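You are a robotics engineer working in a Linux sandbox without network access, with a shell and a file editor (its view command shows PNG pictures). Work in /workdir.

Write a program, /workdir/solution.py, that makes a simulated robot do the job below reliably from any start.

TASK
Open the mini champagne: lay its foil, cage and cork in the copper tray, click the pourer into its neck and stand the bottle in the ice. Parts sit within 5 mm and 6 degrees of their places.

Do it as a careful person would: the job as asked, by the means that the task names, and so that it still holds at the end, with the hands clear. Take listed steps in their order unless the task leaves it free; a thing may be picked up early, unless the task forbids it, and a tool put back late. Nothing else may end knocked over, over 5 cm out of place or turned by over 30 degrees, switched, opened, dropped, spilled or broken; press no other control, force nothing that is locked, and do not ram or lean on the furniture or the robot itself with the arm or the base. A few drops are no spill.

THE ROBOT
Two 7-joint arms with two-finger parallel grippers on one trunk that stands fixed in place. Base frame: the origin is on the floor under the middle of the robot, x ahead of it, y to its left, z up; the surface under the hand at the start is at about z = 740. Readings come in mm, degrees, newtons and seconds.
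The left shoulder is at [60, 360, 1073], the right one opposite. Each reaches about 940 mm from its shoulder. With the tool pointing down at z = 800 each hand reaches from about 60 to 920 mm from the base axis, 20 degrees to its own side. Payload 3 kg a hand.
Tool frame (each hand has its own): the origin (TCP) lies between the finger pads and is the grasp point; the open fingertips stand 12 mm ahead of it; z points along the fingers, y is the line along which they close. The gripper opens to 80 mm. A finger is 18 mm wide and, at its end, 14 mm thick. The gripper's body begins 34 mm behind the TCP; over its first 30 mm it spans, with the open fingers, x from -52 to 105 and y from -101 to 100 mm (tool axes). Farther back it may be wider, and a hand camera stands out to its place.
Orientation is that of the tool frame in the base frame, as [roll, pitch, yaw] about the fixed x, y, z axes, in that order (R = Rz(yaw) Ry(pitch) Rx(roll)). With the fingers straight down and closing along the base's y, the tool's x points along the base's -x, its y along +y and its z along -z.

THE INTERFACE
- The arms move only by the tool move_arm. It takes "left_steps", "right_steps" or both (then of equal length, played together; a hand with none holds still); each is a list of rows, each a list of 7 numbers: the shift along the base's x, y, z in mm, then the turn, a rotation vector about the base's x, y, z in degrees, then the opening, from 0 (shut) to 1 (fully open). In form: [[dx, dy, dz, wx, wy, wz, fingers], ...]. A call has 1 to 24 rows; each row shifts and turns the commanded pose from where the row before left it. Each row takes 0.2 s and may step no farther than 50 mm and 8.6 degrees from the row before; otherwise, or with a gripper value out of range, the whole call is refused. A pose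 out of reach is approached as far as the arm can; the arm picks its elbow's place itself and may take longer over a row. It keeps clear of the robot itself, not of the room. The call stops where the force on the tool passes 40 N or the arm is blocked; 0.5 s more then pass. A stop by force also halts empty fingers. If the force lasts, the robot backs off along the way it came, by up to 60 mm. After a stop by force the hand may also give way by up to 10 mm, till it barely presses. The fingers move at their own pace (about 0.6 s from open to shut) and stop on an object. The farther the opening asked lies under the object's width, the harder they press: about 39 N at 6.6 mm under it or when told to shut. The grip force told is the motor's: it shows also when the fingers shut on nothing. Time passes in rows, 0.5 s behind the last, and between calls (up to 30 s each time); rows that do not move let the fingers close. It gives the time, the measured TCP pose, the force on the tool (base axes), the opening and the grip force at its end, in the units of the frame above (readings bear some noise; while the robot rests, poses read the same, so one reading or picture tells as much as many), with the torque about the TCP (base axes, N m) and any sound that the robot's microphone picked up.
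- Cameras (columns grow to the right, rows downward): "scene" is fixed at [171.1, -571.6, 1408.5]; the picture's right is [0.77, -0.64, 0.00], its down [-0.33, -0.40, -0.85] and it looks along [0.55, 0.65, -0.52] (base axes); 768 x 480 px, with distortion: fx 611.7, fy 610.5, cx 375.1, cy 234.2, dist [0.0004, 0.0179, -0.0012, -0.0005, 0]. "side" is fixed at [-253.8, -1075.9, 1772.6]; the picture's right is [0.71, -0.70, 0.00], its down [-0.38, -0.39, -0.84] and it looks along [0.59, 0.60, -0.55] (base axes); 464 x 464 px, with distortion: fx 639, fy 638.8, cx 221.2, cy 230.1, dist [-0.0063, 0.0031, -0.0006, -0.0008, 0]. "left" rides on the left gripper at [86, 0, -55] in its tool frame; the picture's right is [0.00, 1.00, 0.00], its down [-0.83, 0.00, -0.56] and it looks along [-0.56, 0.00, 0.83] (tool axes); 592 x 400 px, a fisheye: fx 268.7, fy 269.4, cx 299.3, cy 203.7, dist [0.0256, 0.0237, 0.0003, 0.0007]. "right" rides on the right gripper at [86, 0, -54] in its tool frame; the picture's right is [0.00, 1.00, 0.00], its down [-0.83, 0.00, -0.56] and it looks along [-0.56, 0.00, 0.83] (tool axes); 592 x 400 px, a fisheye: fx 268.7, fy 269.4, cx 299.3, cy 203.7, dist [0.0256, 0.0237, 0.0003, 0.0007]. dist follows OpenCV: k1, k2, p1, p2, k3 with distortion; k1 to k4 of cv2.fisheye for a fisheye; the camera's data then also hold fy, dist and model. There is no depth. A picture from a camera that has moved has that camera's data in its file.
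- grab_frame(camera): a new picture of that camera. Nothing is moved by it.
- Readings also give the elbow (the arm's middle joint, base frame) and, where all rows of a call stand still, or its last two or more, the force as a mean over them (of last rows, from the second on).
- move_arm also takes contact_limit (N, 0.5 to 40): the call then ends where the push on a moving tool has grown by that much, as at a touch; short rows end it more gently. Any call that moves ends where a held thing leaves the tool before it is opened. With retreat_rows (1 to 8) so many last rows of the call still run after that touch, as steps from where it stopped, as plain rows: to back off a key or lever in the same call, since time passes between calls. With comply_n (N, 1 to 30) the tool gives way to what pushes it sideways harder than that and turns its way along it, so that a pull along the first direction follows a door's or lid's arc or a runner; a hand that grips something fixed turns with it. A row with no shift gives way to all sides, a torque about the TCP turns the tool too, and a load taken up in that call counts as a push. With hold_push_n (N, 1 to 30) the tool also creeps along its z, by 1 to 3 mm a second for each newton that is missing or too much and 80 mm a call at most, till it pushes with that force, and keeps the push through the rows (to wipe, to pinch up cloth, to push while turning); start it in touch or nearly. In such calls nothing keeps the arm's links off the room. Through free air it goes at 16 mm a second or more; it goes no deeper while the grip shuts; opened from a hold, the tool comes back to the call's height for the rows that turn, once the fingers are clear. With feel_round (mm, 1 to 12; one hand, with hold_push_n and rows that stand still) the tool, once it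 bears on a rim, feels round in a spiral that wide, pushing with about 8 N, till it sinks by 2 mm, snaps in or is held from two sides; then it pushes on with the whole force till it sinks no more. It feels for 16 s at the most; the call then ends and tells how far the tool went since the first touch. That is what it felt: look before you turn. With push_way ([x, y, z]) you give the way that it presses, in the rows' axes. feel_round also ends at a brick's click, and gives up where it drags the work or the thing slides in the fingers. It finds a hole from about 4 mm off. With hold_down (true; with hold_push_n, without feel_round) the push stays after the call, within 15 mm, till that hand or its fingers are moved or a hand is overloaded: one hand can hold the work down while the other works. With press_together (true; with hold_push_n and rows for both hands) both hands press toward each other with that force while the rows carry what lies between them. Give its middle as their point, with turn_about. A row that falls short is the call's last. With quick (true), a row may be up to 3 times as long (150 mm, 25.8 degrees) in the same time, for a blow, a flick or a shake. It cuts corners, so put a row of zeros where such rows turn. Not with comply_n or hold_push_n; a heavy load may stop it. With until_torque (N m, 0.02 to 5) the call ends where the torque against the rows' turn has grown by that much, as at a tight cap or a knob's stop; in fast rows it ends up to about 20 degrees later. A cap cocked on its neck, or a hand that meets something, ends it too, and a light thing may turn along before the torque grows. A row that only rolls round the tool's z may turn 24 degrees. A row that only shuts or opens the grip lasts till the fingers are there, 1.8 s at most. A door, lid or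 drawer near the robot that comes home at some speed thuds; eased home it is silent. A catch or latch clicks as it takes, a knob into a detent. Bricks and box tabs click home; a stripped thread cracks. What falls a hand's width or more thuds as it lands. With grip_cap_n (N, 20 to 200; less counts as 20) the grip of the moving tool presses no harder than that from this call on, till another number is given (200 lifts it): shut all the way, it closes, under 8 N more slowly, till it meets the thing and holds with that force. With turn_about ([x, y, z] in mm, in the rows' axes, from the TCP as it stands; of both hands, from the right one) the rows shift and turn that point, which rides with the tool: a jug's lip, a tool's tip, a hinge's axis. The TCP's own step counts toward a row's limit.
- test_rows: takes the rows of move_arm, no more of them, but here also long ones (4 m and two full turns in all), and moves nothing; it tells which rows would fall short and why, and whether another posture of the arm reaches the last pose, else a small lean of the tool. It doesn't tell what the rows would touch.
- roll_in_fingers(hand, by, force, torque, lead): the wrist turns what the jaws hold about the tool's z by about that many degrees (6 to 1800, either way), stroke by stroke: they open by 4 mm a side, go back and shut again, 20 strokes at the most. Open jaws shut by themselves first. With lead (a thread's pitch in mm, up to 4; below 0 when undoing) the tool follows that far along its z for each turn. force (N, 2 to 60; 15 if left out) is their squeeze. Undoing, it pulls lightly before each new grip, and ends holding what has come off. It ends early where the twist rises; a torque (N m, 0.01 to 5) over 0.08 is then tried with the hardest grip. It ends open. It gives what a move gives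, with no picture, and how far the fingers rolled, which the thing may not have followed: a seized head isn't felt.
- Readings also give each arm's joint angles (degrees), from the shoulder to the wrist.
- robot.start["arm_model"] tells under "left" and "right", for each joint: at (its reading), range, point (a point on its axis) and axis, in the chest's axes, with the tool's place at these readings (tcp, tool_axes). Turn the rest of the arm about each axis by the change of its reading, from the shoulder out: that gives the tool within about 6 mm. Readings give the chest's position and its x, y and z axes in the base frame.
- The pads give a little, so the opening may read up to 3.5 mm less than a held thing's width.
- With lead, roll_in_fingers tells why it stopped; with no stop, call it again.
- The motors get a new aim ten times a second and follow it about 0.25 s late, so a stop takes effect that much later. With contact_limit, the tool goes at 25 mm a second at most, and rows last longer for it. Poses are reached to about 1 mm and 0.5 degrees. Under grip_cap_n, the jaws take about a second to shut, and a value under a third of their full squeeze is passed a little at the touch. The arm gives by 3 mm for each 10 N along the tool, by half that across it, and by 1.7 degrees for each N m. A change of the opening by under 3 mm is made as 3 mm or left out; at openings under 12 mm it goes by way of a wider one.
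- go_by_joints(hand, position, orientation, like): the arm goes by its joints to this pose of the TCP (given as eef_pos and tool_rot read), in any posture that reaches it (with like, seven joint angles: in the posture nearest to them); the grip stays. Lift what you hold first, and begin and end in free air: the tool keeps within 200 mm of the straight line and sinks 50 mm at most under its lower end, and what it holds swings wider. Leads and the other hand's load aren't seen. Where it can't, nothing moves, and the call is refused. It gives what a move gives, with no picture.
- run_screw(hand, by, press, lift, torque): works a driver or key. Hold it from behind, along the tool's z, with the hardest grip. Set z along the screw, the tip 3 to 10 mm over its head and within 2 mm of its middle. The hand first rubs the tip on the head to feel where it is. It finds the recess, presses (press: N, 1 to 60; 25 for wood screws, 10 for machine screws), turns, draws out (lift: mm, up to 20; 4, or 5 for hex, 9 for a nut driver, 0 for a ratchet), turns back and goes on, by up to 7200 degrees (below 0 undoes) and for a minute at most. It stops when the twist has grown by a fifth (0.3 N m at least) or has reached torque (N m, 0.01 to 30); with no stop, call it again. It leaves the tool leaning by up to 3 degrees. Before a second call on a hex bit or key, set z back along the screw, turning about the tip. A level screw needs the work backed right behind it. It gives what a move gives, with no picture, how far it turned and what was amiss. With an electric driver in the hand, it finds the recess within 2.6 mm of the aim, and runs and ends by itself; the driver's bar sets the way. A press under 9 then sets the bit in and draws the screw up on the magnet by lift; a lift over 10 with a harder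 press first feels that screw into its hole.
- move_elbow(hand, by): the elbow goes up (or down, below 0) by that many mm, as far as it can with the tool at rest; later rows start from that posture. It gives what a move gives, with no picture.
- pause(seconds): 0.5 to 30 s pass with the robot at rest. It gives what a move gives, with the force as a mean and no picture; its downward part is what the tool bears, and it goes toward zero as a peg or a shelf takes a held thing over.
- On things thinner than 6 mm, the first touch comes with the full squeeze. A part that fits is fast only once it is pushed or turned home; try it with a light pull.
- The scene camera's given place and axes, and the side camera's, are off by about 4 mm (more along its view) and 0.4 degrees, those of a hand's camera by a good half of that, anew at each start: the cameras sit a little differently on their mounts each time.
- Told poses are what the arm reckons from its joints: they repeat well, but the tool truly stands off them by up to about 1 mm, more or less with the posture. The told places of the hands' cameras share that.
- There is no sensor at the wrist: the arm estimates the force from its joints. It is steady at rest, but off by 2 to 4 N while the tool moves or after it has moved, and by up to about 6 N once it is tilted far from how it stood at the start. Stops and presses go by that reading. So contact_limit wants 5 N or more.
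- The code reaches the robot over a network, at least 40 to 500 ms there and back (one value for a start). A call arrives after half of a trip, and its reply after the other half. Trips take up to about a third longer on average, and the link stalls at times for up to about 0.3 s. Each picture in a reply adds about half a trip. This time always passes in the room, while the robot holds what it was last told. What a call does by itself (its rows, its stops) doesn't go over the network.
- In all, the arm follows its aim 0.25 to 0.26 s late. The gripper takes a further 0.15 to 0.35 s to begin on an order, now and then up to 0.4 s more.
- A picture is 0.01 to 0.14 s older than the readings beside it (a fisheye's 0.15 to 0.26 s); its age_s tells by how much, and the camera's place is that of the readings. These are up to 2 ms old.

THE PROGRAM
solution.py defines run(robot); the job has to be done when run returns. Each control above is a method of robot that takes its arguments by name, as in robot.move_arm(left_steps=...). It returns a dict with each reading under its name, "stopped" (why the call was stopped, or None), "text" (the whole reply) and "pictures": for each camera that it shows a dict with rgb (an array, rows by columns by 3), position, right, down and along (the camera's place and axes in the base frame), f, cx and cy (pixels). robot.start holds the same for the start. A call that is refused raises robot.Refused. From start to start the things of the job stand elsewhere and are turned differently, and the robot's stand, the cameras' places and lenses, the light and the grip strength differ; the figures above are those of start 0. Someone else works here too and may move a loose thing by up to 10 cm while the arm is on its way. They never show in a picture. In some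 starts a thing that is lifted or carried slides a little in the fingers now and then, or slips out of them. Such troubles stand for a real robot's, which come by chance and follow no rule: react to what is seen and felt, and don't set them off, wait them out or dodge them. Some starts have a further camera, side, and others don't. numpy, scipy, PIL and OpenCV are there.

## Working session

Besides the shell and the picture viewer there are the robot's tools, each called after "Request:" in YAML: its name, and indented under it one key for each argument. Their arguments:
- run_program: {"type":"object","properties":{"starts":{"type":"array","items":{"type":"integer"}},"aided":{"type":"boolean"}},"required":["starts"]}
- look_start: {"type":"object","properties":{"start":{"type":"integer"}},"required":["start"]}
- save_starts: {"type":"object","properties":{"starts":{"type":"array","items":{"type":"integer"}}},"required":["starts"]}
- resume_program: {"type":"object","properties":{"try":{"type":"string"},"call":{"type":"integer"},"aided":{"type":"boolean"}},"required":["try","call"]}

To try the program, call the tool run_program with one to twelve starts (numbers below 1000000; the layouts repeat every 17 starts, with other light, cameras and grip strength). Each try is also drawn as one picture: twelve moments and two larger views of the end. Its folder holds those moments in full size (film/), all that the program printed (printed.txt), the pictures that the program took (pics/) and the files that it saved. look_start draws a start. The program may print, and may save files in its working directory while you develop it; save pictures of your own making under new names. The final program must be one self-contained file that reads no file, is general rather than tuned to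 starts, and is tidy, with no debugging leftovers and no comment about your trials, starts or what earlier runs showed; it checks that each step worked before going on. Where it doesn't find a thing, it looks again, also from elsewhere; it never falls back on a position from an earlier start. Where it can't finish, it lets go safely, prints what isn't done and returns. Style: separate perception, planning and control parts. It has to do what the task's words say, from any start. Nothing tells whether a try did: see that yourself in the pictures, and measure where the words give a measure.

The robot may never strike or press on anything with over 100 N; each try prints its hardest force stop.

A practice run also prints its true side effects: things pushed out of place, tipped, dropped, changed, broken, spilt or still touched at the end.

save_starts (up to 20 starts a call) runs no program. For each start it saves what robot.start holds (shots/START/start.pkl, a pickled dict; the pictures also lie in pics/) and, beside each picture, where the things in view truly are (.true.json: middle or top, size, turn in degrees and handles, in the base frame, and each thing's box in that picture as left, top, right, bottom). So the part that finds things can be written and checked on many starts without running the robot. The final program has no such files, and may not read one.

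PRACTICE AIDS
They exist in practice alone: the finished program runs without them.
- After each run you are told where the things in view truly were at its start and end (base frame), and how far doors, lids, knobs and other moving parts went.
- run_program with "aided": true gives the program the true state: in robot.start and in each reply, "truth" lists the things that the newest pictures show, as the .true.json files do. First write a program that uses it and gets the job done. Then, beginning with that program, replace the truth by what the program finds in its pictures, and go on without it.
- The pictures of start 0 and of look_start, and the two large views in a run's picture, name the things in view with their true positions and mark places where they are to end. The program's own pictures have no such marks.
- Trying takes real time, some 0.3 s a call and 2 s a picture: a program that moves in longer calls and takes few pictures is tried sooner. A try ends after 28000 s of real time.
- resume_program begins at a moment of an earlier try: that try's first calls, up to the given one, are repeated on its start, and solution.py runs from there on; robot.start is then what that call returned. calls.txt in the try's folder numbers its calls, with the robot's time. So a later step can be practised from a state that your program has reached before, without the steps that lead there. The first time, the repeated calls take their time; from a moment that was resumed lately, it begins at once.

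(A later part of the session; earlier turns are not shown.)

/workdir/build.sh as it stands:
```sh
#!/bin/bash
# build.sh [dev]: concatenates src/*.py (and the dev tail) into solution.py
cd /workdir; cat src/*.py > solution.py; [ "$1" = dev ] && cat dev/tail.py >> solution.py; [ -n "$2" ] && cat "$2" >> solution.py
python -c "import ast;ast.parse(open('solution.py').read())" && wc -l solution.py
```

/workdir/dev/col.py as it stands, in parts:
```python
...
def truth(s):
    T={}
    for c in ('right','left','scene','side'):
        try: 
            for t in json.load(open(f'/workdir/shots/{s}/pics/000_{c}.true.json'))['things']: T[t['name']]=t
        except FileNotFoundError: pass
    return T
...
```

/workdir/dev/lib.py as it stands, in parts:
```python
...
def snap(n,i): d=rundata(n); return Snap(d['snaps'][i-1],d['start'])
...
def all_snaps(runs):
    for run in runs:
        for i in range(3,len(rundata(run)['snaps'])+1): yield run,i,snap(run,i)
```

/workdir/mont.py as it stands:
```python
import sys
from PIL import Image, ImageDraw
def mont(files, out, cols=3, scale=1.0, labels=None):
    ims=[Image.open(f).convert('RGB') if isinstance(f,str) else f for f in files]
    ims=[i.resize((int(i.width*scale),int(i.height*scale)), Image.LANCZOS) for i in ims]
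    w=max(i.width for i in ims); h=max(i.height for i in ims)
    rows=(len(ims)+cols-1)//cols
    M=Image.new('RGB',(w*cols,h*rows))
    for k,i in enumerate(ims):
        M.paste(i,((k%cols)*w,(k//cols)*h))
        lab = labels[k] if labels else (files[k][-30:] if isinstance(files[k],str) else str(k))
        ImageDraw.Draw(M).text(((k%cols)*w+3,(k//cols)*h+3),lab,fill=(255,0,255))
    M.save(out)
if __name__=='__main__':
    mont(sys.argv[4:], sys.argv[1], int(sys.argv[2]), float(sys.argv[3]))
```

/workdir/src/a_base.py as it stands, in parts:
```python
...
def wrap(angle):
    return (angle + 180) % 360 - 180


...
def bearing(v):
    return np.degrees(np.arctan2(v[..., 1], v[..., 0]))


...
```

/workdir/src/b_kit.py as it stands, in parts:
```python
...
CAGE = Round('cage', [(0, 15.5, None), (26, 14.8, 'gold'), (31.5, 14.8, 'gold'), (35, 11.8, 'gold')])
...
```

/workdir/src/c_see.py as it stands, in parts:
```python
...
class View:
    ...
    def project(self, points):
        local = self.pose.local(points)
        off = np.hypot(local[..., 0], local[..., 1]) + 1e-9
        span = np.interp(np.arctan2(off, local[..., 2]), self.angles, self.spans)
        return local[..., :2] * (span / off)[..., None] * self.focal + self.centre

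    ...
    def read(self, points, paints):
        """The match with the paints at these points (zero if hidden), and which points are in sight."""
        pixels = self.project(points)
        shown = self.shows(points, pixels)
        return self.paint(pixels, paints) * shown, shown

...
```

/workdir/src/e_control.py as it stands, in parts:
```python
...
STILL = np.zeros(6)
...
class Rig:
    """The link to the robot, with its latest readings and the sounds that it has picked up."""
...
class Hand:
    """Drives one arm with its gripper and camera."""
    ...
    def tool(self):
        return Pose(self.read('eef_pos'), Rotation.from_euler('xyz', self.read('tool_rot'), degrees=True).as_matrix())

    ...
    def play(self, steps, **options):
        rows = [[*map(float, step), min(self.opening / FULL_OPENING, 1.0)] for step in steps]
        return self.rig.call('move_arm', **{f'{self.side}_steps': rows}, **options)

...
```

```bash
cd /workdir; cat runs/031_start5/log.txt | cut -c1-200; echo; cut -c1-220 runs/031_start16/log.txt | sed -n '12,100p' | grep -v picture; grep -h '!!' runs/031*/log.txt | cut -c1-130 | head -50
```

```text
  #2 picture 1 left
  #4 picture 2 right
  #6 picture 3 left
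  #8 picture 4 right
    journey [6] (0.0s)
  #9 7s r 6  [ 539.5 -390.6 1079.3] h35 t0 l0 F[-1.1 -1.6  0.4] w80.1 q[  2 -12  -5 131  -1  61 -38]  
  #11 picture 5 right
    find tray True [576.  -60.9 740. ] y-167.7 z[0. 0. 1.] ERR [ -8.   -3.9 -48. ] yaw -0.7 tilt 0.0/0 (0.2s)
    find leaflet True [534.2 139.7 740. ] y-10.9 z[0. 0. 1.]  (0.9s)
    find stand True [ 537.5 -213.8  740. ] y0.0 z[0. 0. 1.] ERR [ -2.5   1.2 -37. ] yaw 0.0 tilt 0.0/0 (2.0s)
    find bottle True [307.   -5.7 740. ] y122.0 z[0. 0. 1.] ERR [-9.7  0.5  0. ] yaw 1.0 tilt 0.2/0 (1.7s)
    journey [1] (0.0s)
  #12 36s r 1  [ 540.3 -389.6 1080.3] h35 t0 l0 F[-0.6 -2.8 -1.7] w80.1 q[  2 -12  -5 130  -1  61 -38]  
    journey raised NoWay('the left arm has no clear way') (0.6s)
    journey raised NoWay('the left arm has no clear way') (0.6s)
    approach raised NoWay('the left arm has no clear way') (1.0s)
  #13 39s r 5  [ 390.4 -380.5 1080.4] h35 t0 l-0 F[-1.3 -1.   0.2] w80.1 q[  1 -41  -4 154  -3  66 -36]  

  #12 39s r 1  [ 540.2 -389.5 1080.2] h35 t-0 l0 F[ 0.9  0.  -0.5] w52.0 q[  2 -12  -6 130  -1  62 -38]  
    journey [11] (0.0s)
  #13 42s r 11  [ 695.6 -113.6  929.2] h88 t-0 l-0 F[-0.9  0.  -0.2] w52.0 q[ 15  32   7  95  -5  53 -64]  
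    confirm tray True [772.4 -68.3 740. ] y58.4 z[0. 0. 1.] ERR [  0.4   0.7 -48. ] yaw 0.4 tilt 0.0/0 (0.1s)
    approach tray cost 0.0 pick [ 697.6 -113.9  820. ] h88 t0 l0 anchor None (0.5s)
  #16 45s r 5  [ 698.  -114.2  861. ] h88 t-0 l0 F[ 0.4  0.1 -0.1] w52.0 q[ 15  38   7  95  -6  47 -64]  
  #17 46s r 1  [ 697.5 -114.2  859.8] h88 t0 l-0 F[-0.5  0.3 -0.5] w52.0 q[ 15  38   7  96  -6  46 -64]  
  #18 48s r 8 {'contact_limit': 7.0} [ 697.3 -114.3  819.7] h88 t0 l0 F[-0.4  1.   1.3] w52.0 q[ 15  42   7  95  -6  43 -64]  
  #19 49s r 1 {'grip_cap_n': 200} [ 698.1 -114.4  819.4] h88 t0 l-0 F[ 2.1 -0.7  0.4] w29.6 q[ 15  42   7  95  -6  43 -64]  
    !! tray MOVED by [-41. -13.   0.] now [731. -82. 788.] yaw 58.0 tilt 0
  #20 52s r 11  [ 657.7 -127.7  819.6] h89 t0 l-0 F[ 3.9  3.1 -0.1] w29.6 q[ 15  36   7 106  -7  38 -63]  
  #21 53s r 1  [ 656.4 -129.7  820.5] h88 t-0 l0 F[0.2 0.4 0.6] w51.5 q[ 15  36   7 106  -7  38 -63]  
  #22 55s r 10  [ 656.  -129.   930.8] h88 t-0 l0 F[ 0.1 -0.5  0.2] w51.5 q[ 13  25   9 106  -5  50 -64]  
    confirm tray True [731.1 -81.4 740. ] y58.1 z[0. 0. 1.] ERR [  1.1   0.6 -48. ] yaw 0.1 tilt 0.0/0 (0.0s)
    journey [10] (0.0s)
  #25 59s r 10  [ 540.  -390.4 1079.8] h35 t0 l0 F[ 0.4  0.4 -1. ] w51.5 q[  0 -12  -3 130  -1  61 -38]  
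    journey [0, 'J', 'J', 'J', 4] (1.5s)
    journey ['J', 'J', 0, 'J', 'J', 'J', 4] (1.5s)
  #26 64s l J  [ 287.7  -40.6 1031. ] h-42 t-7 l23 F[-1.1 -1.4  0.4] w80.1 q[-14 -19  78 128  -1  70  20] dq1 
  #27 67s l J  [208.2 -95.4 995.1] h-54 t-16 l6 F[-0.7  0.2 -1. ] w80.1 q[ 74   3  -2 124   0  70  19] dq3 
  #28 69s l J  [420.3  75.4 876.1] h67 t-65 l23 F[ 2.9 -2.  -0.4] w80.1 q[ 43  23 -26 132  70  83  50] dq3 
  #29 71s l J  [675.4 213.3 914.8] h97 t-65 l1 F[ 4.1 -1.1  1.1] w80.1 q[ 27  34 -32 110  90  80  43] dq3 
  #30 72s l J  [728.6 219.9 960.3] h122 t-90 l-0 F[ 1.9 -0.9  0.5] w80.1 q[ 28  35 -32 116 126  85  37] dq4 
  #31 74s l 4  [728.  219.3 823.1] h122 t-90 l-0 F[ 0.9 -2.4 -0.1] w80.1 q[ 23  54 -26 108 133  92  30]  
    confirm bottle True [772.7 147.2 740.8] y78.0 z[0. 0. 1.] ERR [ 1.9 -5.1  0.8] yaw -4.0 tilt 0.4/0 (0.2s)
    journey [1] (0.0s)
  #34 76s l 1  [736.6 216.9 823.4] h118 t-90 l0 F[ 1.8 -1.4  0.6] w80.1 q[ 22  56 -27 103 130  93  32]  
    confirm bottle True [772.3 147.3 740.8] y76.0 z[0. 0. 1.] ERR [ 1.6 -5.   0.8] yaw -6.0 tilt 0.5/0 (0.2s)
    approach bottle cost 1.8 pick [771.2 150.6 823.8] h116 t-90 l0 anchor None (2.7s)
  #37 78s l 1  [738.4 217.8 823.9] h116 t-90 l0 F[ 3.  -2.5  0.4] w80.1 q[ 21  57 -27 101 128  95  33]  
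  #38 82s l 15 {'contact_limit': 7.0} [771.8 150.1 823.8] h116 t-90 l0 F[ 1.4 -0.8  1.7] w80.1 q[ 24  60 -24  93 132  87  36]  
  #39 83s l 1 {'grip_cap_n': 200} [772.  150.5 823.6] h116 t-90 l0 F[ 2.5 -0.3  1.9] w55.6 q[ 24  60 -24  93 132  87  36]  
    !! bottle MOVED by [-1.  0.  4.] now [770. 153. 839.] yaw 82.0 tilt 0
    !! foil MOVED by [-1.  0.  4.] now [770. 153. 936.] yaw 82.0 tilt 0
  #40 84s l 2  [771.5 150.7 827.7] h116 t-90 l0 F[ 0.9 -0.6 -3.6] w55.6 q[ 24  59 -24  94 132  87  36]  
  #41 85s l 1  [772.3 149.7 829.1] h116 t-90 l0 F[ 1.1 -0.7 -4.1] w55.6 q[ 24  59 -24  94 132  87  36]  
    delivery 6 (0.3s)
    !! foil MOVED by [-194.  -19.    0.] now [576. 134. 936.] yaw 86.0 tilt 1
  #42 87s l 6  [578.3 132.6 828.3] h120 t-90 l-0 F[ 3.3 -2.7 -3.2] w55.6 q[ 32  39 -22 134 136  94  16]  
    in_hand bottle (array([ 2. , -0.9, 11.3]), array([0. , 2.3, 0.1])) ERR [  7.4 -11.1   1.9] yaw -6.1 tilt 2.3/1 (0.4s)
    carry [578.5 132.6 823. ] h120 t-90 l0 (0.7s)
    !! foil MOVED by [ 1.  0. -4.] now [577. 134. 932.] yaw 86.0 tilt 1
  #45 90s l 6 {'contact_limit': 5} [578.7 132.7 823.8] h120 t-90 l-0 F[ 1.4 -1.6  0.5] w55.6 q[ 32  40 -22 134 136  94  16]  
  #46 94s r 1  [ 540.2 -390.4 1079.7] h35 t0 l0 F[-0.7  0.4 -1.7] w54.6 q[  0 -12  -3 130  -1  61 -38]  
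    journey [16] (0.0s)
  #47 99s r 16  [571.9 114.4 994.2] h105 t-21 l0 F[-0.1 -1.1 -0.6] w54.6 q[ 17  49  49  70 -50  92 -39]  
    approach raised Setback('the right arm was stopped: the pose is out of reach') (2.8s)
    journey [0, 'J', 'J', 8] (0.2s)
  #48 104s r J  [ 548.3   56.  1155.7] h107 t-19 l-9 F[-0.5  0.9 -1.5] w54.6 q[ 31  16  18  86 -26  82 -52] dq0 
  #49 106s r J  [ 466.7   43.  1079.7] h110 t-23 l-0 F[-1.2 -0.8 -1.6] w54.6 q[ 49  11   3 103 -20  80 -53] dq1 
  #50 109s r 8  [ 552.5  127.  1080.3] h110 t-22 l0 F[ 0.2  0.  -0.9] w54.6 q[ 13  58  76  62 -70 111 -41]  
    approach raised Setback('the right arm was stopped: the pose is out of reach') (3.2s)
    journey [3, 'J', 'J', 'J', 8] (0.4s)
  #51 114s r 3  [ 481.8   54.9 1079.7] h110 t-22 l-0 F[-1.  -0.9 -1.1] w54.6 q[-11  52  89  94 -62 107 -29]  
  #52 116s r J  [ 644.1  -42.4 1057.4] h99 t-30 l-12 F[-1.8  0.6 -1.5] w54.6 q[ -7  37  59  88 -60  89 -36] dq3 
  #53 118s r J  [ 566.4 -154.  1013.1] h85 t-41 l4 F[-1.1 -0.6 -1. ] w54.6 q[ 22  20  12 102 -32  91 -43] dq0 
  #54 119s r J  [ 467.2   43.1 1079.9] h110 t-23 l-0 F[-1.1  0.2 -1.2] w54.6 q[ 50  11   2 103 -20  79 -53] dq0 
  #55 123s r 8  [ 552.6  126.2 1079.9] h110 t-22 l0 F[-0.9 -1.2 -1. ] w54.6 q[ 13  60  78  61 -72 113 -40]  
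    approach raised Setback('the right arm was stopped: the pose is out of reach') (3.4s)
    journey [3, 'J', 'J', 'J', 8] (0.3s)
  #56 127s r 3  [ 480.8   56.  1079.9] h110 t-22 l-0 F[-0.4  0.5 -1.5] w54.6 q[-10  54  91  94 -64 109 -28]  
  #57 128s r J  [ 640.5  -37.5 1050.7] h100 t-30 l-11 F[-2.   0.5 -0.6] w54.6 q[ -9  42  65  87 -66  94 -35] dq2 
  #58 131s r J  [ 563.4 -151.5 1007.4] h85 t-42 l4 F[-0.3  0.7 -2.1] w54.6 q[ 21  21  14 102 -33  91 -42] dq0 
  #59 132s r J  [ 466.8   42.5 1080.3] h110 t-22 l0 F[-1.3  0.1 -0.7] w54.6 q[ 49  11   2 103 -20  79 -53] dq1 
  #60 136s r 8  [ 552.8  126.9 1079.5] h109 t-23 l-0 F[-0.8  0.3 -0.7] w54.6 q[ 13  65  87  61 -81 118 -39]  
    approach raised Setback('the right arm was stopped: the pose is out of reach') (2.8s)
    journey [3, 'J', 'J', 'J', 8] (0.4s)
  #61 140s r 3  [ 481.2   57.  1079.9] h110 t-23 l-0 F[-0.3  0.9 -1.6] w54.6 q[ -9  64  98  93 -73 117 -26]  
  #62 142s r J  [582.3 -69.9 977.3] h102 t-28 l10 F[-0.9  0.3 -1.6] w54.6 q[-15  50  70  92 -58 101 -40] dq3 
  #63 144s r J  [584.7 -95.5 933.5] h84 t-39 l4 F[-1.3 -0.4 -2.1] w54.6 q[ 19  34  20  92 -34  89 -35] dq1 
  #64 146s r J  [ 467.2   42.8 1079.9] h110 t-23 l-0 F[-0.4  0.8 -1.5] w54.6 q[ 49  11   2 103 -20  79 -53] dq1 
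  #65 150s r 8  [ 553.3  127.4 1080.2] h110 t-22 l0 F[-1.4  0.3 -2.5] w54.6 q[ 13  61  81  61 -75 114 -41]  
    approach raised Setback('the right arm was stopped: the pose is out of reach') (3.1s)
    journey [3, 'J', 'J', 'J', 8] (0.3s)
  #66 154s r 3  [ 482.2   58.1 1079.6] h110 t-22 l-0 F[-1.   1.6 -0.8] w54.6 q[-10  58  94  93 -68 112 -28]  
  #67 156s r J  [ 638.4  -32.9 1044.3] h100 t-31 l-10 F[-0.8  0.9 -0.8] w54.6 q[ -8  43  65  86 -66  94 -34] dq1 
  #68 158s r J  [ 561.3 -148.2 1001.9] h86 t-43 l5 F[-1.4 -0.3 -2.2] w54.6 q[ 22  22  14 101 -34  92 -42] dq0 
  #69 160s r J  [ 467.    42.1 1080.1] h110 t-23 l-0 F[ 0.2  0.6 -1.4] w54.6 q[ 49  10   2 103 -20  79 -53] dq0 
  #70 164s r 8  [ 553.   126.8 1079.8] h110 t-23 l0 F[-0.5 -0.6 -1.5] w54.6 q[ 13  63  83  61 -77 116 -40]  
    approach raised Setback('the right arm was stopped: the pose is out of reach') (2.9s)
    journey [3, 'J', 'J', 'J', 8] (0.4s)
  #71 168s r 3  [ 481.2   57.2 1080.1] h110 t-23 l-0 F[-0.8  0.8 -0.7] w54.6 q[-10  60  95  93 -70 113 -27]  
  #72 170s r J  [589.1 -77.1 982.8] h101 t-28 l10 F[-0.2  0.6 -0.9] w54.6 q[-16  48  69  92 -57 100 -41] dq2 
  #73 173s r J  [590.7 -98.4 942.5] h83 t-37 l3 F[ 0.5  0.1 -1.1] w54.6 q[ 18  33  20  92 -34  89 -36] dq0 
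    !! bottle MOVED by [2. 1. 0.] now [770. 148. 835.] yaw 167.0 tilt 0
    !! foil MOVED by [2. 1. 0.] now [770. 148. 932.] yaw 167.0 tilt 0
    !! bottle MOVED by [0. 0. 3.] now [770. 148. 838.] yaw 167.0 tilt 0
    !! foil MOVED by [0. 0. 3.] now [770. 148. 935.] yaw 167.0 tilt 0
    !! bottle MOVED by [-1.  0.  2.] now [769. 148. 840.] yaw 167.0 tilt 0
    !! foil MOVED by [0. 0. 2.] now [770. 148. 937.] yaw 167.0 tilt 0
    !! foil MOVED by [-140.  -76.   -2.] now [630.  72. 935.] yaw 158.0 tilt 0
    !! foil MOVED by [ 0.  0. -3.] now [630.  72. 932.] yaw 157.0 tilt 0
    !! foil MOVED by [-1.  0. 24.] now [629.  72. 956.] yaw 157.0 tilt 0
    !! foil MOVED by [ 1. -1. 34.] now [630.  71. 990.] yaw 157.0 tilt 0
    !! cage MOVED by [-1.  0. 24.] now [629.  72. 957.] yaw 157.0 tilt 1
    !! cage MOVED by [ 1.  0. 26.] now [630.  72. 983.] yaw 157.0 tilt 1
    !! flute foot MOVED by [ 48. -75.   0.] now [ 938. -680.  756.] yaw -90.0 tilt 0
    !! flute foot MOVED by [-91.  -3.   0.] now [ 847. -683.  756.] yaw -90.0 tilt 0
    !! flute foot MOVED by [43. 78.  0.] now [ 890. -605.  756.] yaw -90.0 tilt 0
    !! flute foot MOVED by [ 48. -75.   0.] now [ 938. -680.  756.] yaw -90.0 tilt 0
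    !! flute foot MOVED by [-91.  -3.   0.] now [ 847. -683.  756.] yaw -90.0 tilt 0
    !! flute foot MOVED by [43. 78.  0.] now [ 890. -605.  756.] yaw -90.0 tilt 0
    !! flute foot MOVED by [ 48. -75.   0.] now [ 938. -680.  756.] yaw -90.0 tilt 0
    !! flute foot MOVED by [-91.  -3.   0.] now [ 847. -683.  756.] yaw -90.0 tilt 0
    !! flute foot MOVED by [43. 78.  0.] now [ 890. -605.  756.] yaw -90.0 tilt 0
    !! cork MOVED by [ 2.  0. 12.] now [631.  72. 943.] yaw 157.0 tilt 1
    !! cork MOVED by [-1.  0. -5.] now [630.  72. 938.] yaw 157.0 tilt 1
    !! cork MOVED by [-1.  1. -7.] now [629.  73. 931.] yaw 157.0 tilt 0
    !! cork MOVED by [ 3. -1. 12.] now [632.  72. 943.] yaw 157.0 tilt 1
    !! cork MOVED by [-2.  0. -5.] now [630.  72. 938.] yaw 157.0 tilt 1
    !! cork MOVED by [-1.  1. -7.] now [629.  73. 931.] yaw 157.0 tilt 0
    !! cork MOVED by [ 2. -1. 12.] now [631.  72. 943.] yaw 157.0 tilt 1
    !! cork MOVED by [-1.  0. -5.] now [630.  72. 938.] yaw 157.0 tilt 1
    !! cork MOVED by [-1.  1. -7.] now [629.  73. 931.] yaw 157.0 tilt 0
    !! cork MOVED by [ 1. -1. 12.] now [630.  72. 943.] yaw 157.0 tilt 1
    !! cork MOVED by [ 0.  1. -5.] now [630.  73. 938.] yaw 157.0 tilt 1
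    !! cork MOVED by [-1.  0. -7.] now [629.  73. 931.] yaw 157.0 tilt 0
    !! cork MOVED by [ 1. -1. 10.] now [630.  72. 941.] yaw 156.0 tilt 1
    !! cork MOVED by [-1.  0. -4.] now [629.  72. 937.] yaw 157.0 tilt 1
    !! cork MOVED by [ 0.  1. -6.] now [629.  73. 931.] yaw 156.0 tilt 0
    !! cork MOVED by [ 2. -1. 12.] now [631.  72. 943.] yaw 156.0 tilt 1
    !! cork MOVED by [-1.  1. -5.] now [630.  73. 938.] yaw 157.0 tilt 1
    !! cork MOVED by [-1.  0. -7.] now [629.  73. 931.] yaw 156.0 tilt 0
    !! cork MOVED by [ 0. -1.  9.] now [629.  72. 940.] yaw 156.0 tilt 1
    !! cork MOVED by [ 0.  1. -3.] now [629.  73. 937.] yaw 156.0 tilt 1
    !! cork MOVED by [ 0.  0. -6.] now [629.  73. 931.] yaw 156.0 tilt 0
    !! cork MOVED by [ 1. -1. 12.] now [630.  72. 943.] yaw 156.0 tilt 1
    !! cork MOVED by [ 0.  2. -5.] now [630.  74. 938.] yaw 156.0 tilt 1
    !! cork MOVED by [-1. -1. -7.] now [629.  73. 931.] yaw 156.0 tilt 0
    !! cork MOVED by [ 1.  0. 11.] now [630.  73. 942.] yaw 156.0 tilt 1
    !! cork MOVED by [ 0.  1. -4.] now [630.  74. 938.] yaw 156.0 tilt 1
    !! cork MOVED by [-1. -1. -7.] now [629.  73. 931.] yaw 156.0 tilt 0
    !! cork MOVED by [ 2.  0. 12.] now [631.  73. 943.] yaw 156.0 tilt 1
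    !! cork MOVED by [-1.  0. -5.] now [630.  73. 938.] yaw 156.0 tilt 1
```

```bash
cd /workdir; grep -n -A14 "carry \[821" runs/031_start7/log.txt | cut -c1-200; grep -A6 "approach cork" runs/031_start1/log.txt | head -14 | cut -c1-200;  grep -A12 "approach cork" runs/031_start1/log.txt | sed -n 7,14p | cut -c1-200; cd dev; cat > /tmp/v.py <<'EOF'
from lib import *
ims=[]
for i in (16,17,18,19):
    s=snap((31,7),i); ims.append(Image.fromarray(s.d['picture']['rgb']).resize((888,600),Image.BICUBIC))
mont(ims,'../view/a.png',2,1)
EOF
PYTHONPATH=. python /tmp/v.py
```

```text
133:    carry [821.4 -82.2 774.5] h-58 t8 l6 (0.8s)
134-  #98 209s r 19 {'contact_limit': 7.0} [821.4 -81.7 783.1] h-58 t8 l6 F[-0.6  0.3 -1.2] w29.2 q[ 37  75 -33  50  30  55  71]  
135-  #99 212s r 9 {'contact_limit': 5} [821.7 -82.7 774.5] h-58 t7 l6 F[-1.6 -0.2  1.1] w29.2 q[ 37  76 -32  49  30  54  71]  
136-  #100 213s r 1  [821.8 -83.8 773.3] h-58 t7 l6 F[ 0.   0.9 -0.8] w47.2 q[ 37  76 -32  49  30  54  71]  
137-    !! cage MOVED by [-9.  4. 49.] now [821. -74. 813.] yaw 78.0 tilt 10
138-  #101 214s r 5  [813.2 -80.3 822.6] h-58 t7 l6 F[ 0.  -0.2 -1.1] w47.2 q[ 40  68 -33  58  29  55  70]  
139-  #103 picture 19 right
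140-    confirm cage False  (0.0s)
141-    find cage True [ 869.5 -154.3  744. ] y-0.0 z[-0. -0.  1.] ERR [ 48.5 -80.3 -51.5] yaw -78.0 tilt 0.0/10 (0.6s)
142-    misplacement cage 86.6 (0.0s)
143-    approach raised NoWay('there is no way to take the cage') (13.9s)
144-    !! cage MOVED by [-139.  -53.  258.] now [ 682. -127. 1071.] yaw 78.0 tilt 10
145-  #104 233s r 9  [ 673.4 -133.6 1080.4] h-58 t7 l6 F[ 0.1  0.  -1.1] w47.2 q[ 69  22 -54 101  14  59  70]  
146-  #105 235s l 24 {'contact_limit': 7.0} [668.2  43.  823. ] h110 t-90 l-0 F[-0.9  0.6 -1.7] w55.8 q[ 22  49  -8 108 126  80  23]  stopped in row 3 (left hand): the force on the tool changed by as 
147-  #106 236s l 1  [668.6  43.  823.3] h110 t-90 l-0 F[-0.8  0.7  2. ] w79.8 q[ 22  49  -8 108 126  80  23]  
    approach cork cost 3.5 pick [628.5  71.7 939.5] h30 t45 l0 anchor None (17.0s)
  #73 160s r 1  [598.1  53.3 974.5] h29 t45 l0 F[-3.6  0.7  1.2] w42.4 q[ 61  23 -25 125  -6 -11  19]  
  #74 163s r 10 {'contact_limit': 7.0} [628.6  71.1 939.4] h30 t45 l0 F[-2.1  0.7  1.1] w42.4 q[ 53  31 -18 117  -8 -12  20]  
  #75 164s r 1 {'grip_cap_n': 200} [628.6  71.2 939.5] h30 t45 l0 F[-2.5  1.3  1.2] w25.0 q[ 53  31 -18 117  -7 -12  20]  
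    !! cork MOVED by [ 2.  0. 12.] now [631.  72. 943.] yaw 157.0 tilt 1
  #76 166s r 8  [630.  71. 952.] h30 t45 l-0 F[ -0.3   0.3 -31.1] w25.0 q[ 54  30 -19 117  -8 -10  19]  
    !! cork MOVED by [-1.  0. -5.] now [630.  72. 938.] yaw 157.0 tilt 1
--
    approach cork cost 3.5 pick [628.6  71.8 939.5] h30 t45 l0 anchor None (14.3s)
  #84 192s r 11 {'contact_limit': 7.0} [628.4  71.4 938.8] h30 t45 l0 F[-1.6  0.7  0.2] w41.9 q[ 54  32 -19 117  -6 -12  19]  
  #85 194s r 1 {'grip_cap_n': 200} [628.5  71.4 938.9] h30 t45 l0 F[-1.5  0.6 -0.1] w25.0 q[ 54  32 -19 117  -6 -12  19]  
    !! cork MOVED by [ 3. -1. 12.] now [632.  72. 943.] yaw 157.0 tilt 1
  #86 196s r 8  [630.4  71.4 951.4] h30 t45 l-0 F[ -0.4  -0.5 -32.5] w25.0 q[ 55  30 -20 117  -6 -10  19]  
    !! cork MOVED by [-2.  0. -5.] now [630.  72. 938.] yaw 157.0 tilt 1
    !! cork MOVED by [-1.  0. -5.] now [630.  72. 938.] yaw 157.0 tilt 1
  #77 168s r 5 {'contact_limit': 30} [628.9  71.2 946.6] h30 t45 l1 F[ -0.4  -0.1 -17.5] w25.0 q[ 54  30 -18 118  -7 -12  19]  
    !! cork MOVED by [-1.  1. -7.] now [629.  73. 931.] yaw 157.0 tilt 0
  #78 170s r 1  [629.6  71.7 945.1] h30 t45 l1 F[-2.6  2.  -0.6] w41.9 q[ 53  31 -18 117  -7 -12  20]  
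  #79 172s r 4  [595.3  53.  980.6] h30 t46 l1 F[-1.8  1.1  0.5] w41.9 q[ 61  22 -24 126  -6 -12  18]  
    journey [0, 'J', 1] (0.1s)
  #80 187s r J  [598.2  54.1 974.5] h30 t45 l1 F[-2.5  0.7  2.4] w41.9 q[ 60  23 -24 125  -6 -11  18] dq24 
--Traceback (most recent call last):
  File "/tmp/v.py", line 1, in <module>
    from lib import *
  File "/workdir/dev/lib.py", line 3, in <module>
    for _f in sorted(glob.glob('/workdir/src/*.py')): exec(compile(open(_f).read(),_f,'exec'))
                                                      ~~~~^^^^^^^^^^^^^^^^^^^^^^^^^^^^^^^^^^^^
  File "/workdir/src/a_base.py", line 13, in <module>
    import cv2
ModuleNotFoundError: No module named 'cv2'
```

View /workdir/view/a.png

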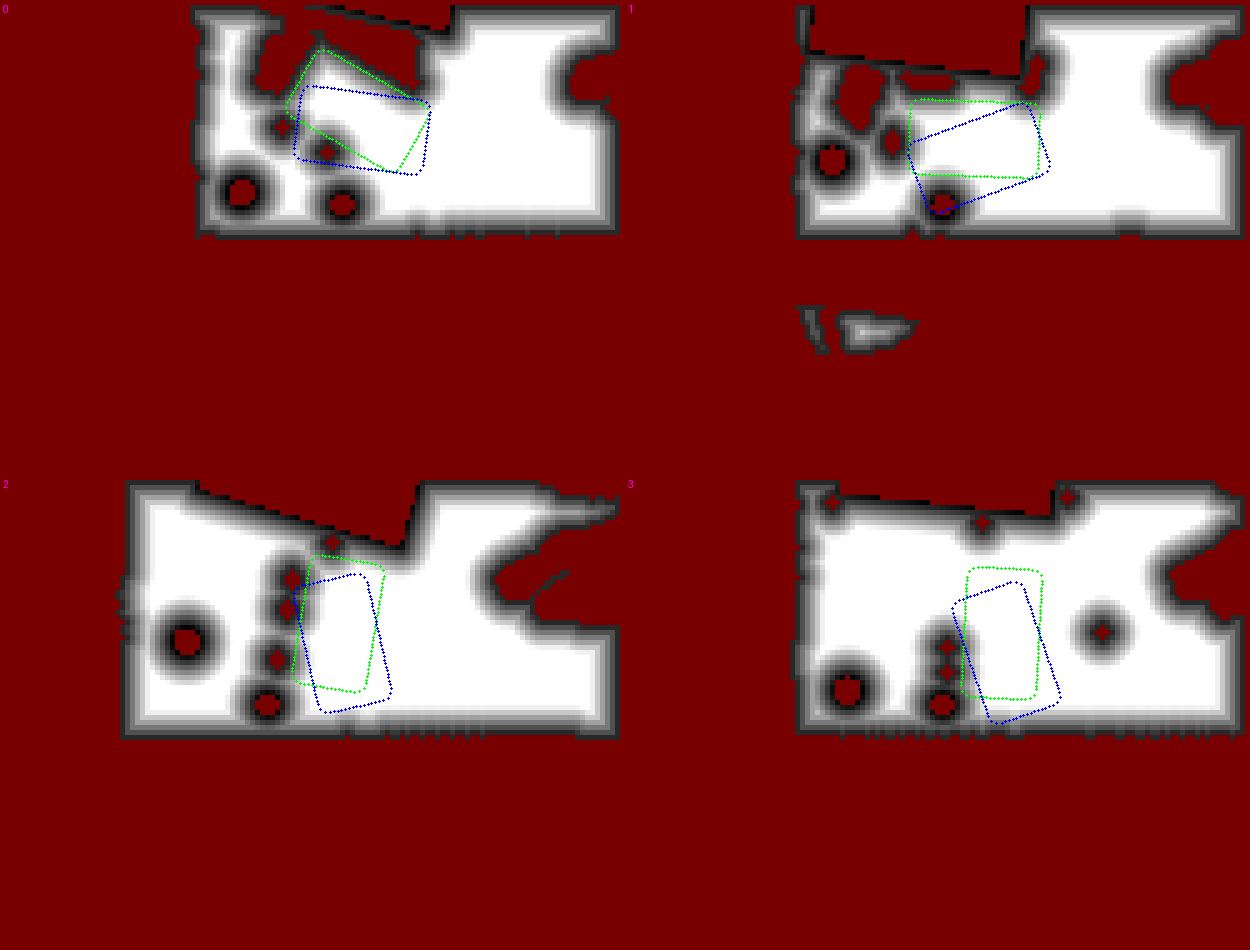

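```bash
cd /workdir/dev; cp /tmp/v.py v.py; python v.py; for s in 13 4; do grep -A4 "approach cork" ../runs/031_start$s/log.txt | grep "grip_cap" | head -1 | cut -c1-150;  grep -A8 "approach cork" ../runs/031_start$s/log.txt | grep " r 8 " | head -3| cut -c1-150; done; grep -h "pop" ../runs/02[46]*/log.txt | cut -c1-100
cat > y4.py <<'EOF'

def run(robot):
    np.set_printoptions(precision=1, suppress=True, linewidth=200)
    rig=Rig(robot); h=Hand(rig,'right'); l=Hand(rig,'left'); h.opening=0; z0=h.tool.at[2]; l0=l.tool.at[2]
    print('F0',h.read('force'),l.read('force'))
    for i in range(22):
        r=h.play([[0,0,2,0,0,0]]+[STILL]*2); print(2*i+2,f"{h.tool.at[2]-z0:.1f} L {l.tool.at[2]-l0:.1f}",h.read('force'),l.read('force'),h.width,r,rig.sounds)
        if r or rig.sounds: break
EOF
cd ..; ./build.sh x dev/y4.py
```

```text
  #104 224s r 1 {'grip_cap_n': 200} [667.9  62.8 939.9] h30 t45 l-0 F[ 0.3  0.2 -0.3] w24.8 q[ 33  35  -6 102 -72  -4  72]  
  #105 226s r 8  [670.4  62.3 953.6] h30 t45 l-1 F[  2.8  -1.5 -31.9] w24.8 q[ 29  33  -1 102 -68  -2  66]  
  #114 254s r 8  [671.   62.5 953.3] h30 t45 l-0 F[  3.   -1.1 -31.2] w24.8 q[ 27  33   1 102 -68  -1  66]  
  #123 281s r 8  [670.7  61.8 954.1] h30 t45 l-0 F[  0.9  -1.2 -33.5] w24.8 q[ 28  33   1 103 -67  -1  65]  
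  #129 262s r 1 {'grip_cap_n': 200} [618.7 151.7 938.2] h41 t45 l0 F[-0.7  1.   2.1] w25.2 q[ 44  36  -4 106 -21  -8  22]  
  #130 264s r 8  [620.1 151.7 950.7] h41 t45 l-0 F[  0.5   1.2 -29.9] w25.2 q[ 43  35  -4 106 -21  -6  21]  
  #141 297s r 8  [618.8 150.9 950.1] h41 t44 l-0 F[  2.   -0.3 -29.3] w25.2 q[ 42  35  -3 106 -20  -6  20]  
  #150 324s r 8  [617.7 151.5 949. ] h41 t44 l-0 F[  5.2   0.5 -26. ] w25.2 q[ 44  35  -4 106 -19  -6  20]  
  #33 62s r 11  [ 579.4  121.9 1000.2] h-50 t-15 l-0 F[ 2.5 -1.7 -0.6] w34.3 q[31 33 11 83 10 65 86]
  #123 241s r 11  [579.6 120.6 993.8] h160 t-15 l-0 F[ 1.7 -0.6 -0.5] w28.6 q[  35   29   13   91  -
  #144 290s r 10  [578.6 118.2 976.9] h50 t45 l-0 F[-1.  -0.8 -2. ] w23.8 q[ 25  26  20 119  12  -9 
  #35 78s r 11  [ 579.6  131.8 1000.3] h-150 t-15 l-0 F[-0.2 -0.1  0.3] w34.0 q[  26   28   20   97 
  #66 144s r 11  [578.6 131.4 993.7] h40 t-15 l1 F[ 0.  -1.  -0.5] w29.0 q[47 48 -7 56  6 92  1]   h
  #85 194s r 10  [578.5 129.5 980. ] h40 t45 l0 F[ 0.4 -2.7  1.9] w24.1 q[ 51  26  -6 118  13  -8  -
  #44 79s r 11  [ 626.7   84.5 1000.6] h-30 t-15 l0 F[-1.3 -1.1 -1.9] w34.3 q[29 40  9 70  9 76 63] 
  #72 134s r 11  [625.7  85.5 994.9] h84 t-15 l0 F[ 1.6  0.  -0.7] w28.9 q[ 49  46 -13  61  -1  85 -
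  #92 182s r 10  [625.   85.  980.6] h33 t45 l0 F[-1.8  2.3  1. ] w24.6 q[ 50  26 -13 117  -7  -8  1
  #51 85s r 11  [ 577.8  133.3 1000.6] h-34 t-15 l1 F[-2.5  0.8 -1.5] w34.5 q[30 37 14 77  7 71 73] 
  #73 128s r 11  [579.5 134.7 994.1] h-140 t-15 l0 F[-1.4  2.2 -1.2] w29.0 q[  44   27    0   97   -
  #93 176s r 10  [577.4 133.4 978.1] h30 t45 l0 F[-2.7  1.9  0.3] w24.2 q[ 36  26   3 108 -79   7  8
  #47 89s r 11  [ 669.5   21.4 1001.5] h139 t-22 l-0 F[ 1.   1.6 -0.9] w34.5 q[ 23  33  18  86 -35  
  #65 127s r 11  [669.4  22.9 995. ] h-60 t-8 l-0 F[ 0.1  0.3 -0.4] w28.5 q[34 35 -5 80 11 66 86]   
  #85 172s r 10  [670.5  19.8 980.1] h-71 t-68 l-1 F[-4.6 -1.7  3.9] w24.2 q[16 40  3 85 70 77 57]  
  #49 84s r 11  [ 616.3  151.5 1000.6] h-30 t-15 l1 F[-0.8 -0.1 -0.4] w34.4 q[32 49 12 55  6 81 69] 
  #67 120s r 11  [617.1 153.6 994.2] h110 t-15 l0 F[-0.3 -0.5 -2.3] w28.5 q[ 20  72  77  46 -79 104 
  #89 168s r 10  [617.2 152.6 978.1] h40 t46 l0 F[0.6 3.  0.4] w24.2 q[ 41  32  -2 106 -29  -4  29] 
2049 solution.py
```

View /workdir/view/a.png

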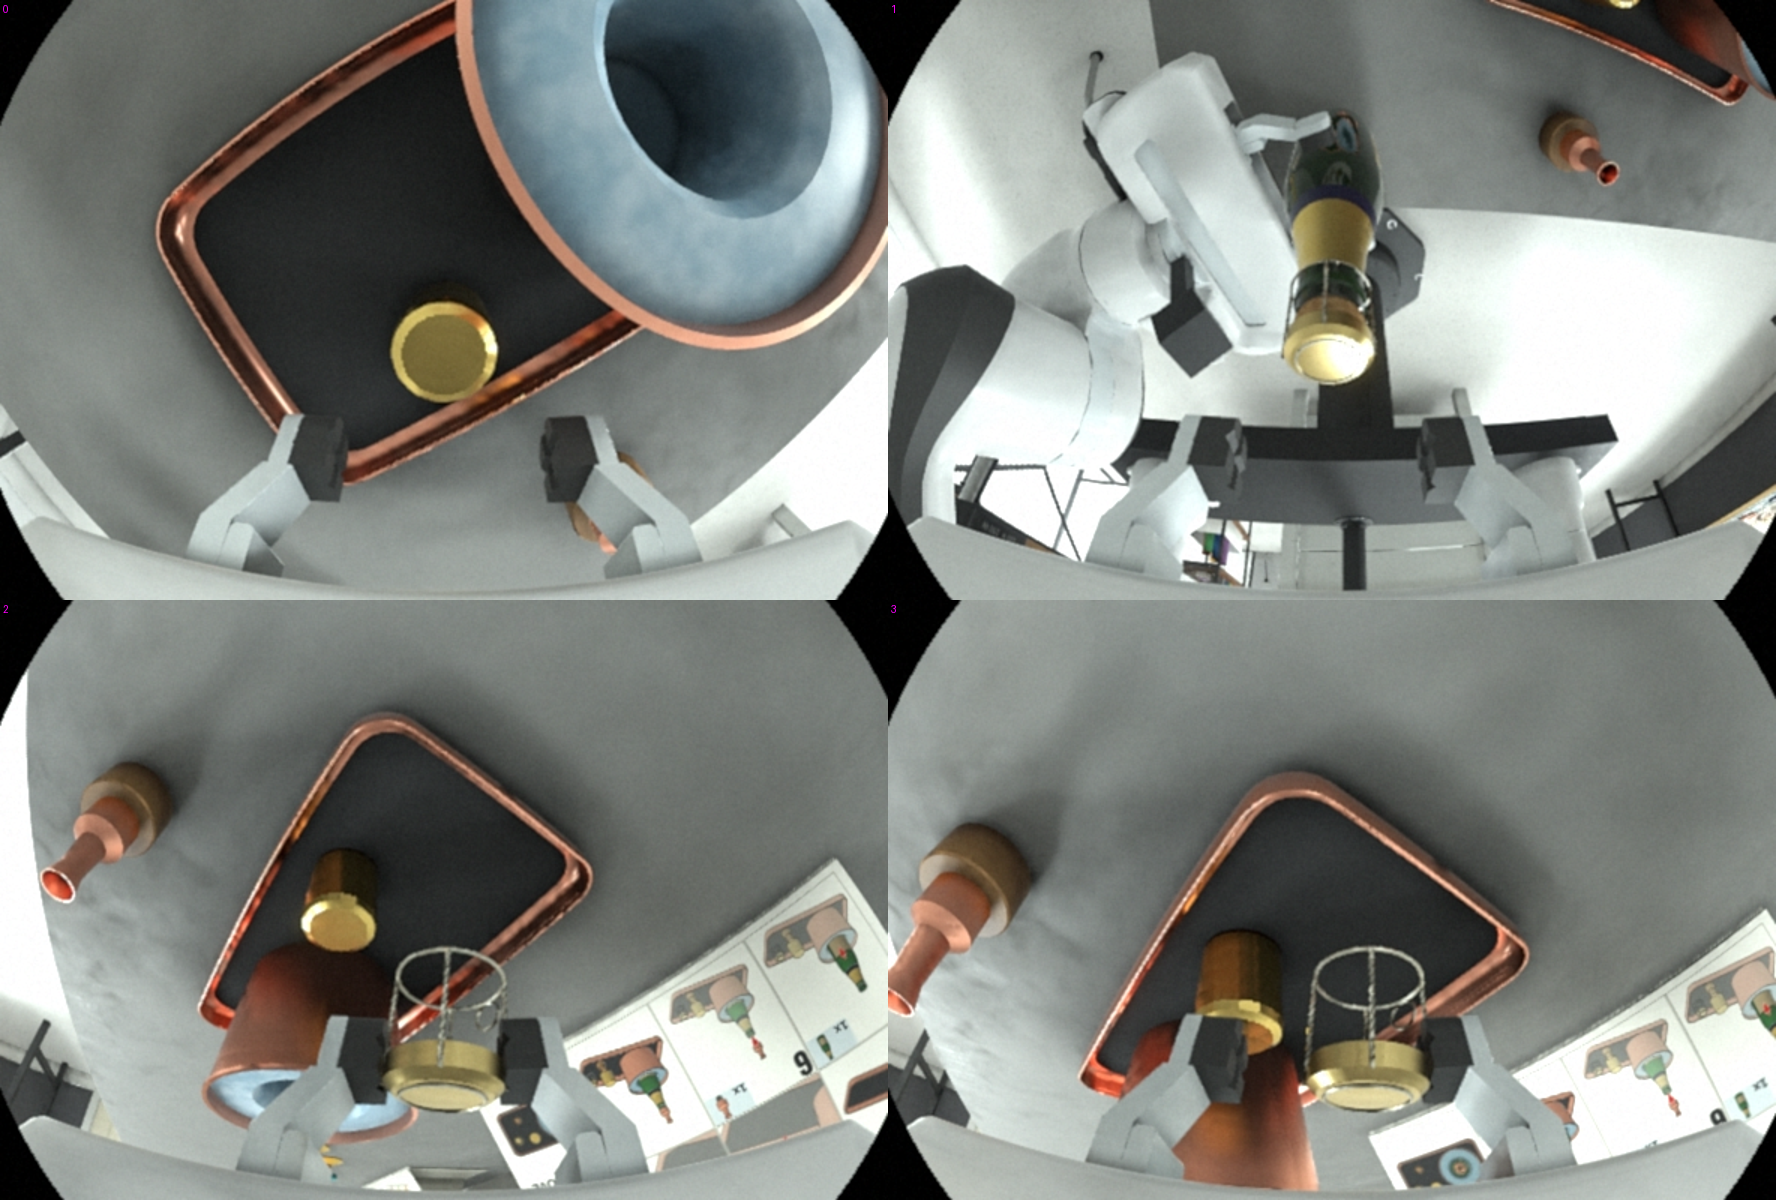

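Request:
resume_program:
  try: "031_start1"
  call: 75
  aided: true

```text
start 1: the program ran to its end; ended at 183 s after 16 calls; force stops 1, the hardest at 40 N; side effects: mini is still touched; mini cork is still touched; picture: runs/032_start1/film.png
truly, at the start (base frame, mm): chiller tray middle [824.0, -166.0, 788.0], turned -68.0 degrees; mini champagne bottle middle [768.0, 147.0, 835.0], turned 167.0 degrees; gold foil middle [768.0, 147.0, 932.0], turned 167.0 degrees; copper pourer middle [635.0, -90.0, 777.0], turned -90.0 degrees
truly, at the end (base frame, mm): chiller tray middle [824.0, -166.0, 788.0], turned -68.0 degrees; mini champagne bottle middle [633.0, 71.0, 852.0], turned 157.0 degrees; gold foil middle [872.0, -191.0, 765.0], turned 119.0 degrees; wire cage middle [881.0, -244.0, 761.0], turned -73.0 degrees; small cork middle [633.0, 72.0, 948.0], turned 157.0 degrees; copper pourer middle [635.0, -90.0, 777.0], turned -90.0 degrees
F0 [-2.5  1.3  1.2] [1.7 0.7 2.7]
2 0.8 L 0.5 [-2.7  0.5 -3.1] [2.  1.7 5. ] 25.0 None 
4 1.9 L 1.7 [-1.8  0.4 -6.9] [1.7 2.  8.1] 25.0 None 
6 3.2 L 2.8 [ -2.7   1.5 -11.4] [ 1.3  1.1 11. ] 25.0 None 
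8 4.4 L 4.2 [ -2.    0.6 -15.6] [ 1.1  1.3 14. ] 25.0 None 
10 6.0 L 5.6 [ -2.6  -0.9 -18.8] [ 1.3  2.2 16.6] 25.0 None 
12 6.8 L 6.3 [ -3.1  -0.8 -21. ] [ 1.2  1.8 18.6] 25.0 None 
14 7.8 L 7.4 [ -3.9   0.4 -23.3] [ 0.7  1.3 21. ] 25.0 None 
16 8.9 L 8.1 [ -3.9   0.  -25. ] [ 1.4  2.8 22.1] 25.0 None 
18 9.9 L 8.9 [ -2.5  -0.2 -26.9] [ 1.3  2.  24.3] 25.0 None 
20 10.8 L 10.1 [ -0.7   0.5 -29. ] [ 0.2  2.5 26.9] 25.0 None 
22 11.7 L 11.1 [ -1.6   0.3 -30.7] [ 0.1  2.7 29.2] 25.0 None 
24 12.7 L 12.0 [ -0.6   1.  -32.1] [-0.5  2.8 31.7] 25.0 None 
26 13.5 L 12.5 [ -0.6   0.4 -33. ] [-0.3  3.3 33.2] 25.0 None 
28 14.3 L 13.4 [ -0.6   0.1 -35. ] [-0.2  3.2 34.5] 25.0 None 
30 15.5 L 14.6 [  0.1   0.2 -38.6] [-0.4  3.1 37. ] 25.0 None 
32 17.7 L 16.6 [-3.5  0.8 -8.1] [4.8 1.2 6. ] 25.0 stopped in row 2 (right hand): the force on the tool passed its limit at 40 N (the readings are from after the stop); the commanded pose is now the measured one
```

```bash
cd /workdir/dev; cat > v.py <<'EOF'
from lib import *
ims=[]
def crop(s,c,r=42):
    px=s.view.project(np.array(c,float)); x,y=px.round().astype(int)
    return Image.fromarray(s.d['picture']['rgb']).crop((x-r,y-r,x+r,y+r)).resize((420,420),Image.BICUBIC)
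for run,i,s in all_snaps([(31,7),(31,1),(31,13),(31,4),(26,9),(26,2)]):
    t=s.truth.get('cage')
    if t and s.side=='right' and (s.load is CAGE or (run==(31,7) and i==19)):
        ims.append(crop(s,t['centre'],48)); h=bearing(s.tool.axes[:,1])-90; print(len(ims)-1,run,i,'heading local',wrap(h-t['yaw']).round(),t['size'])
mont(ims,'../view/a.png',4,1)
EOF
python v.py
```

```text
0 (31, 7) 18 heading local -137.0 [33.0, 31.0, 35.0]
1 (31, 7) 19 heading local -136.0 [33.0, 31.0, 35.0]
2 (31, 1) 12 heading local -165.0 [33.0, 31.0, 35.0]
3 (31, 13) 18 heading local -159.0 [33.0, 31.0, 35.0]
4 (31, 4) 21 heading local -160.0 [33.0, 31.0, 35.0]
5 (26, 9) 14 heading local -162.0 [33.0, 31.0, 35.0]
6 (26, 2) 16 heading local -178.0 [33.0, 31.0, 35.0]
```

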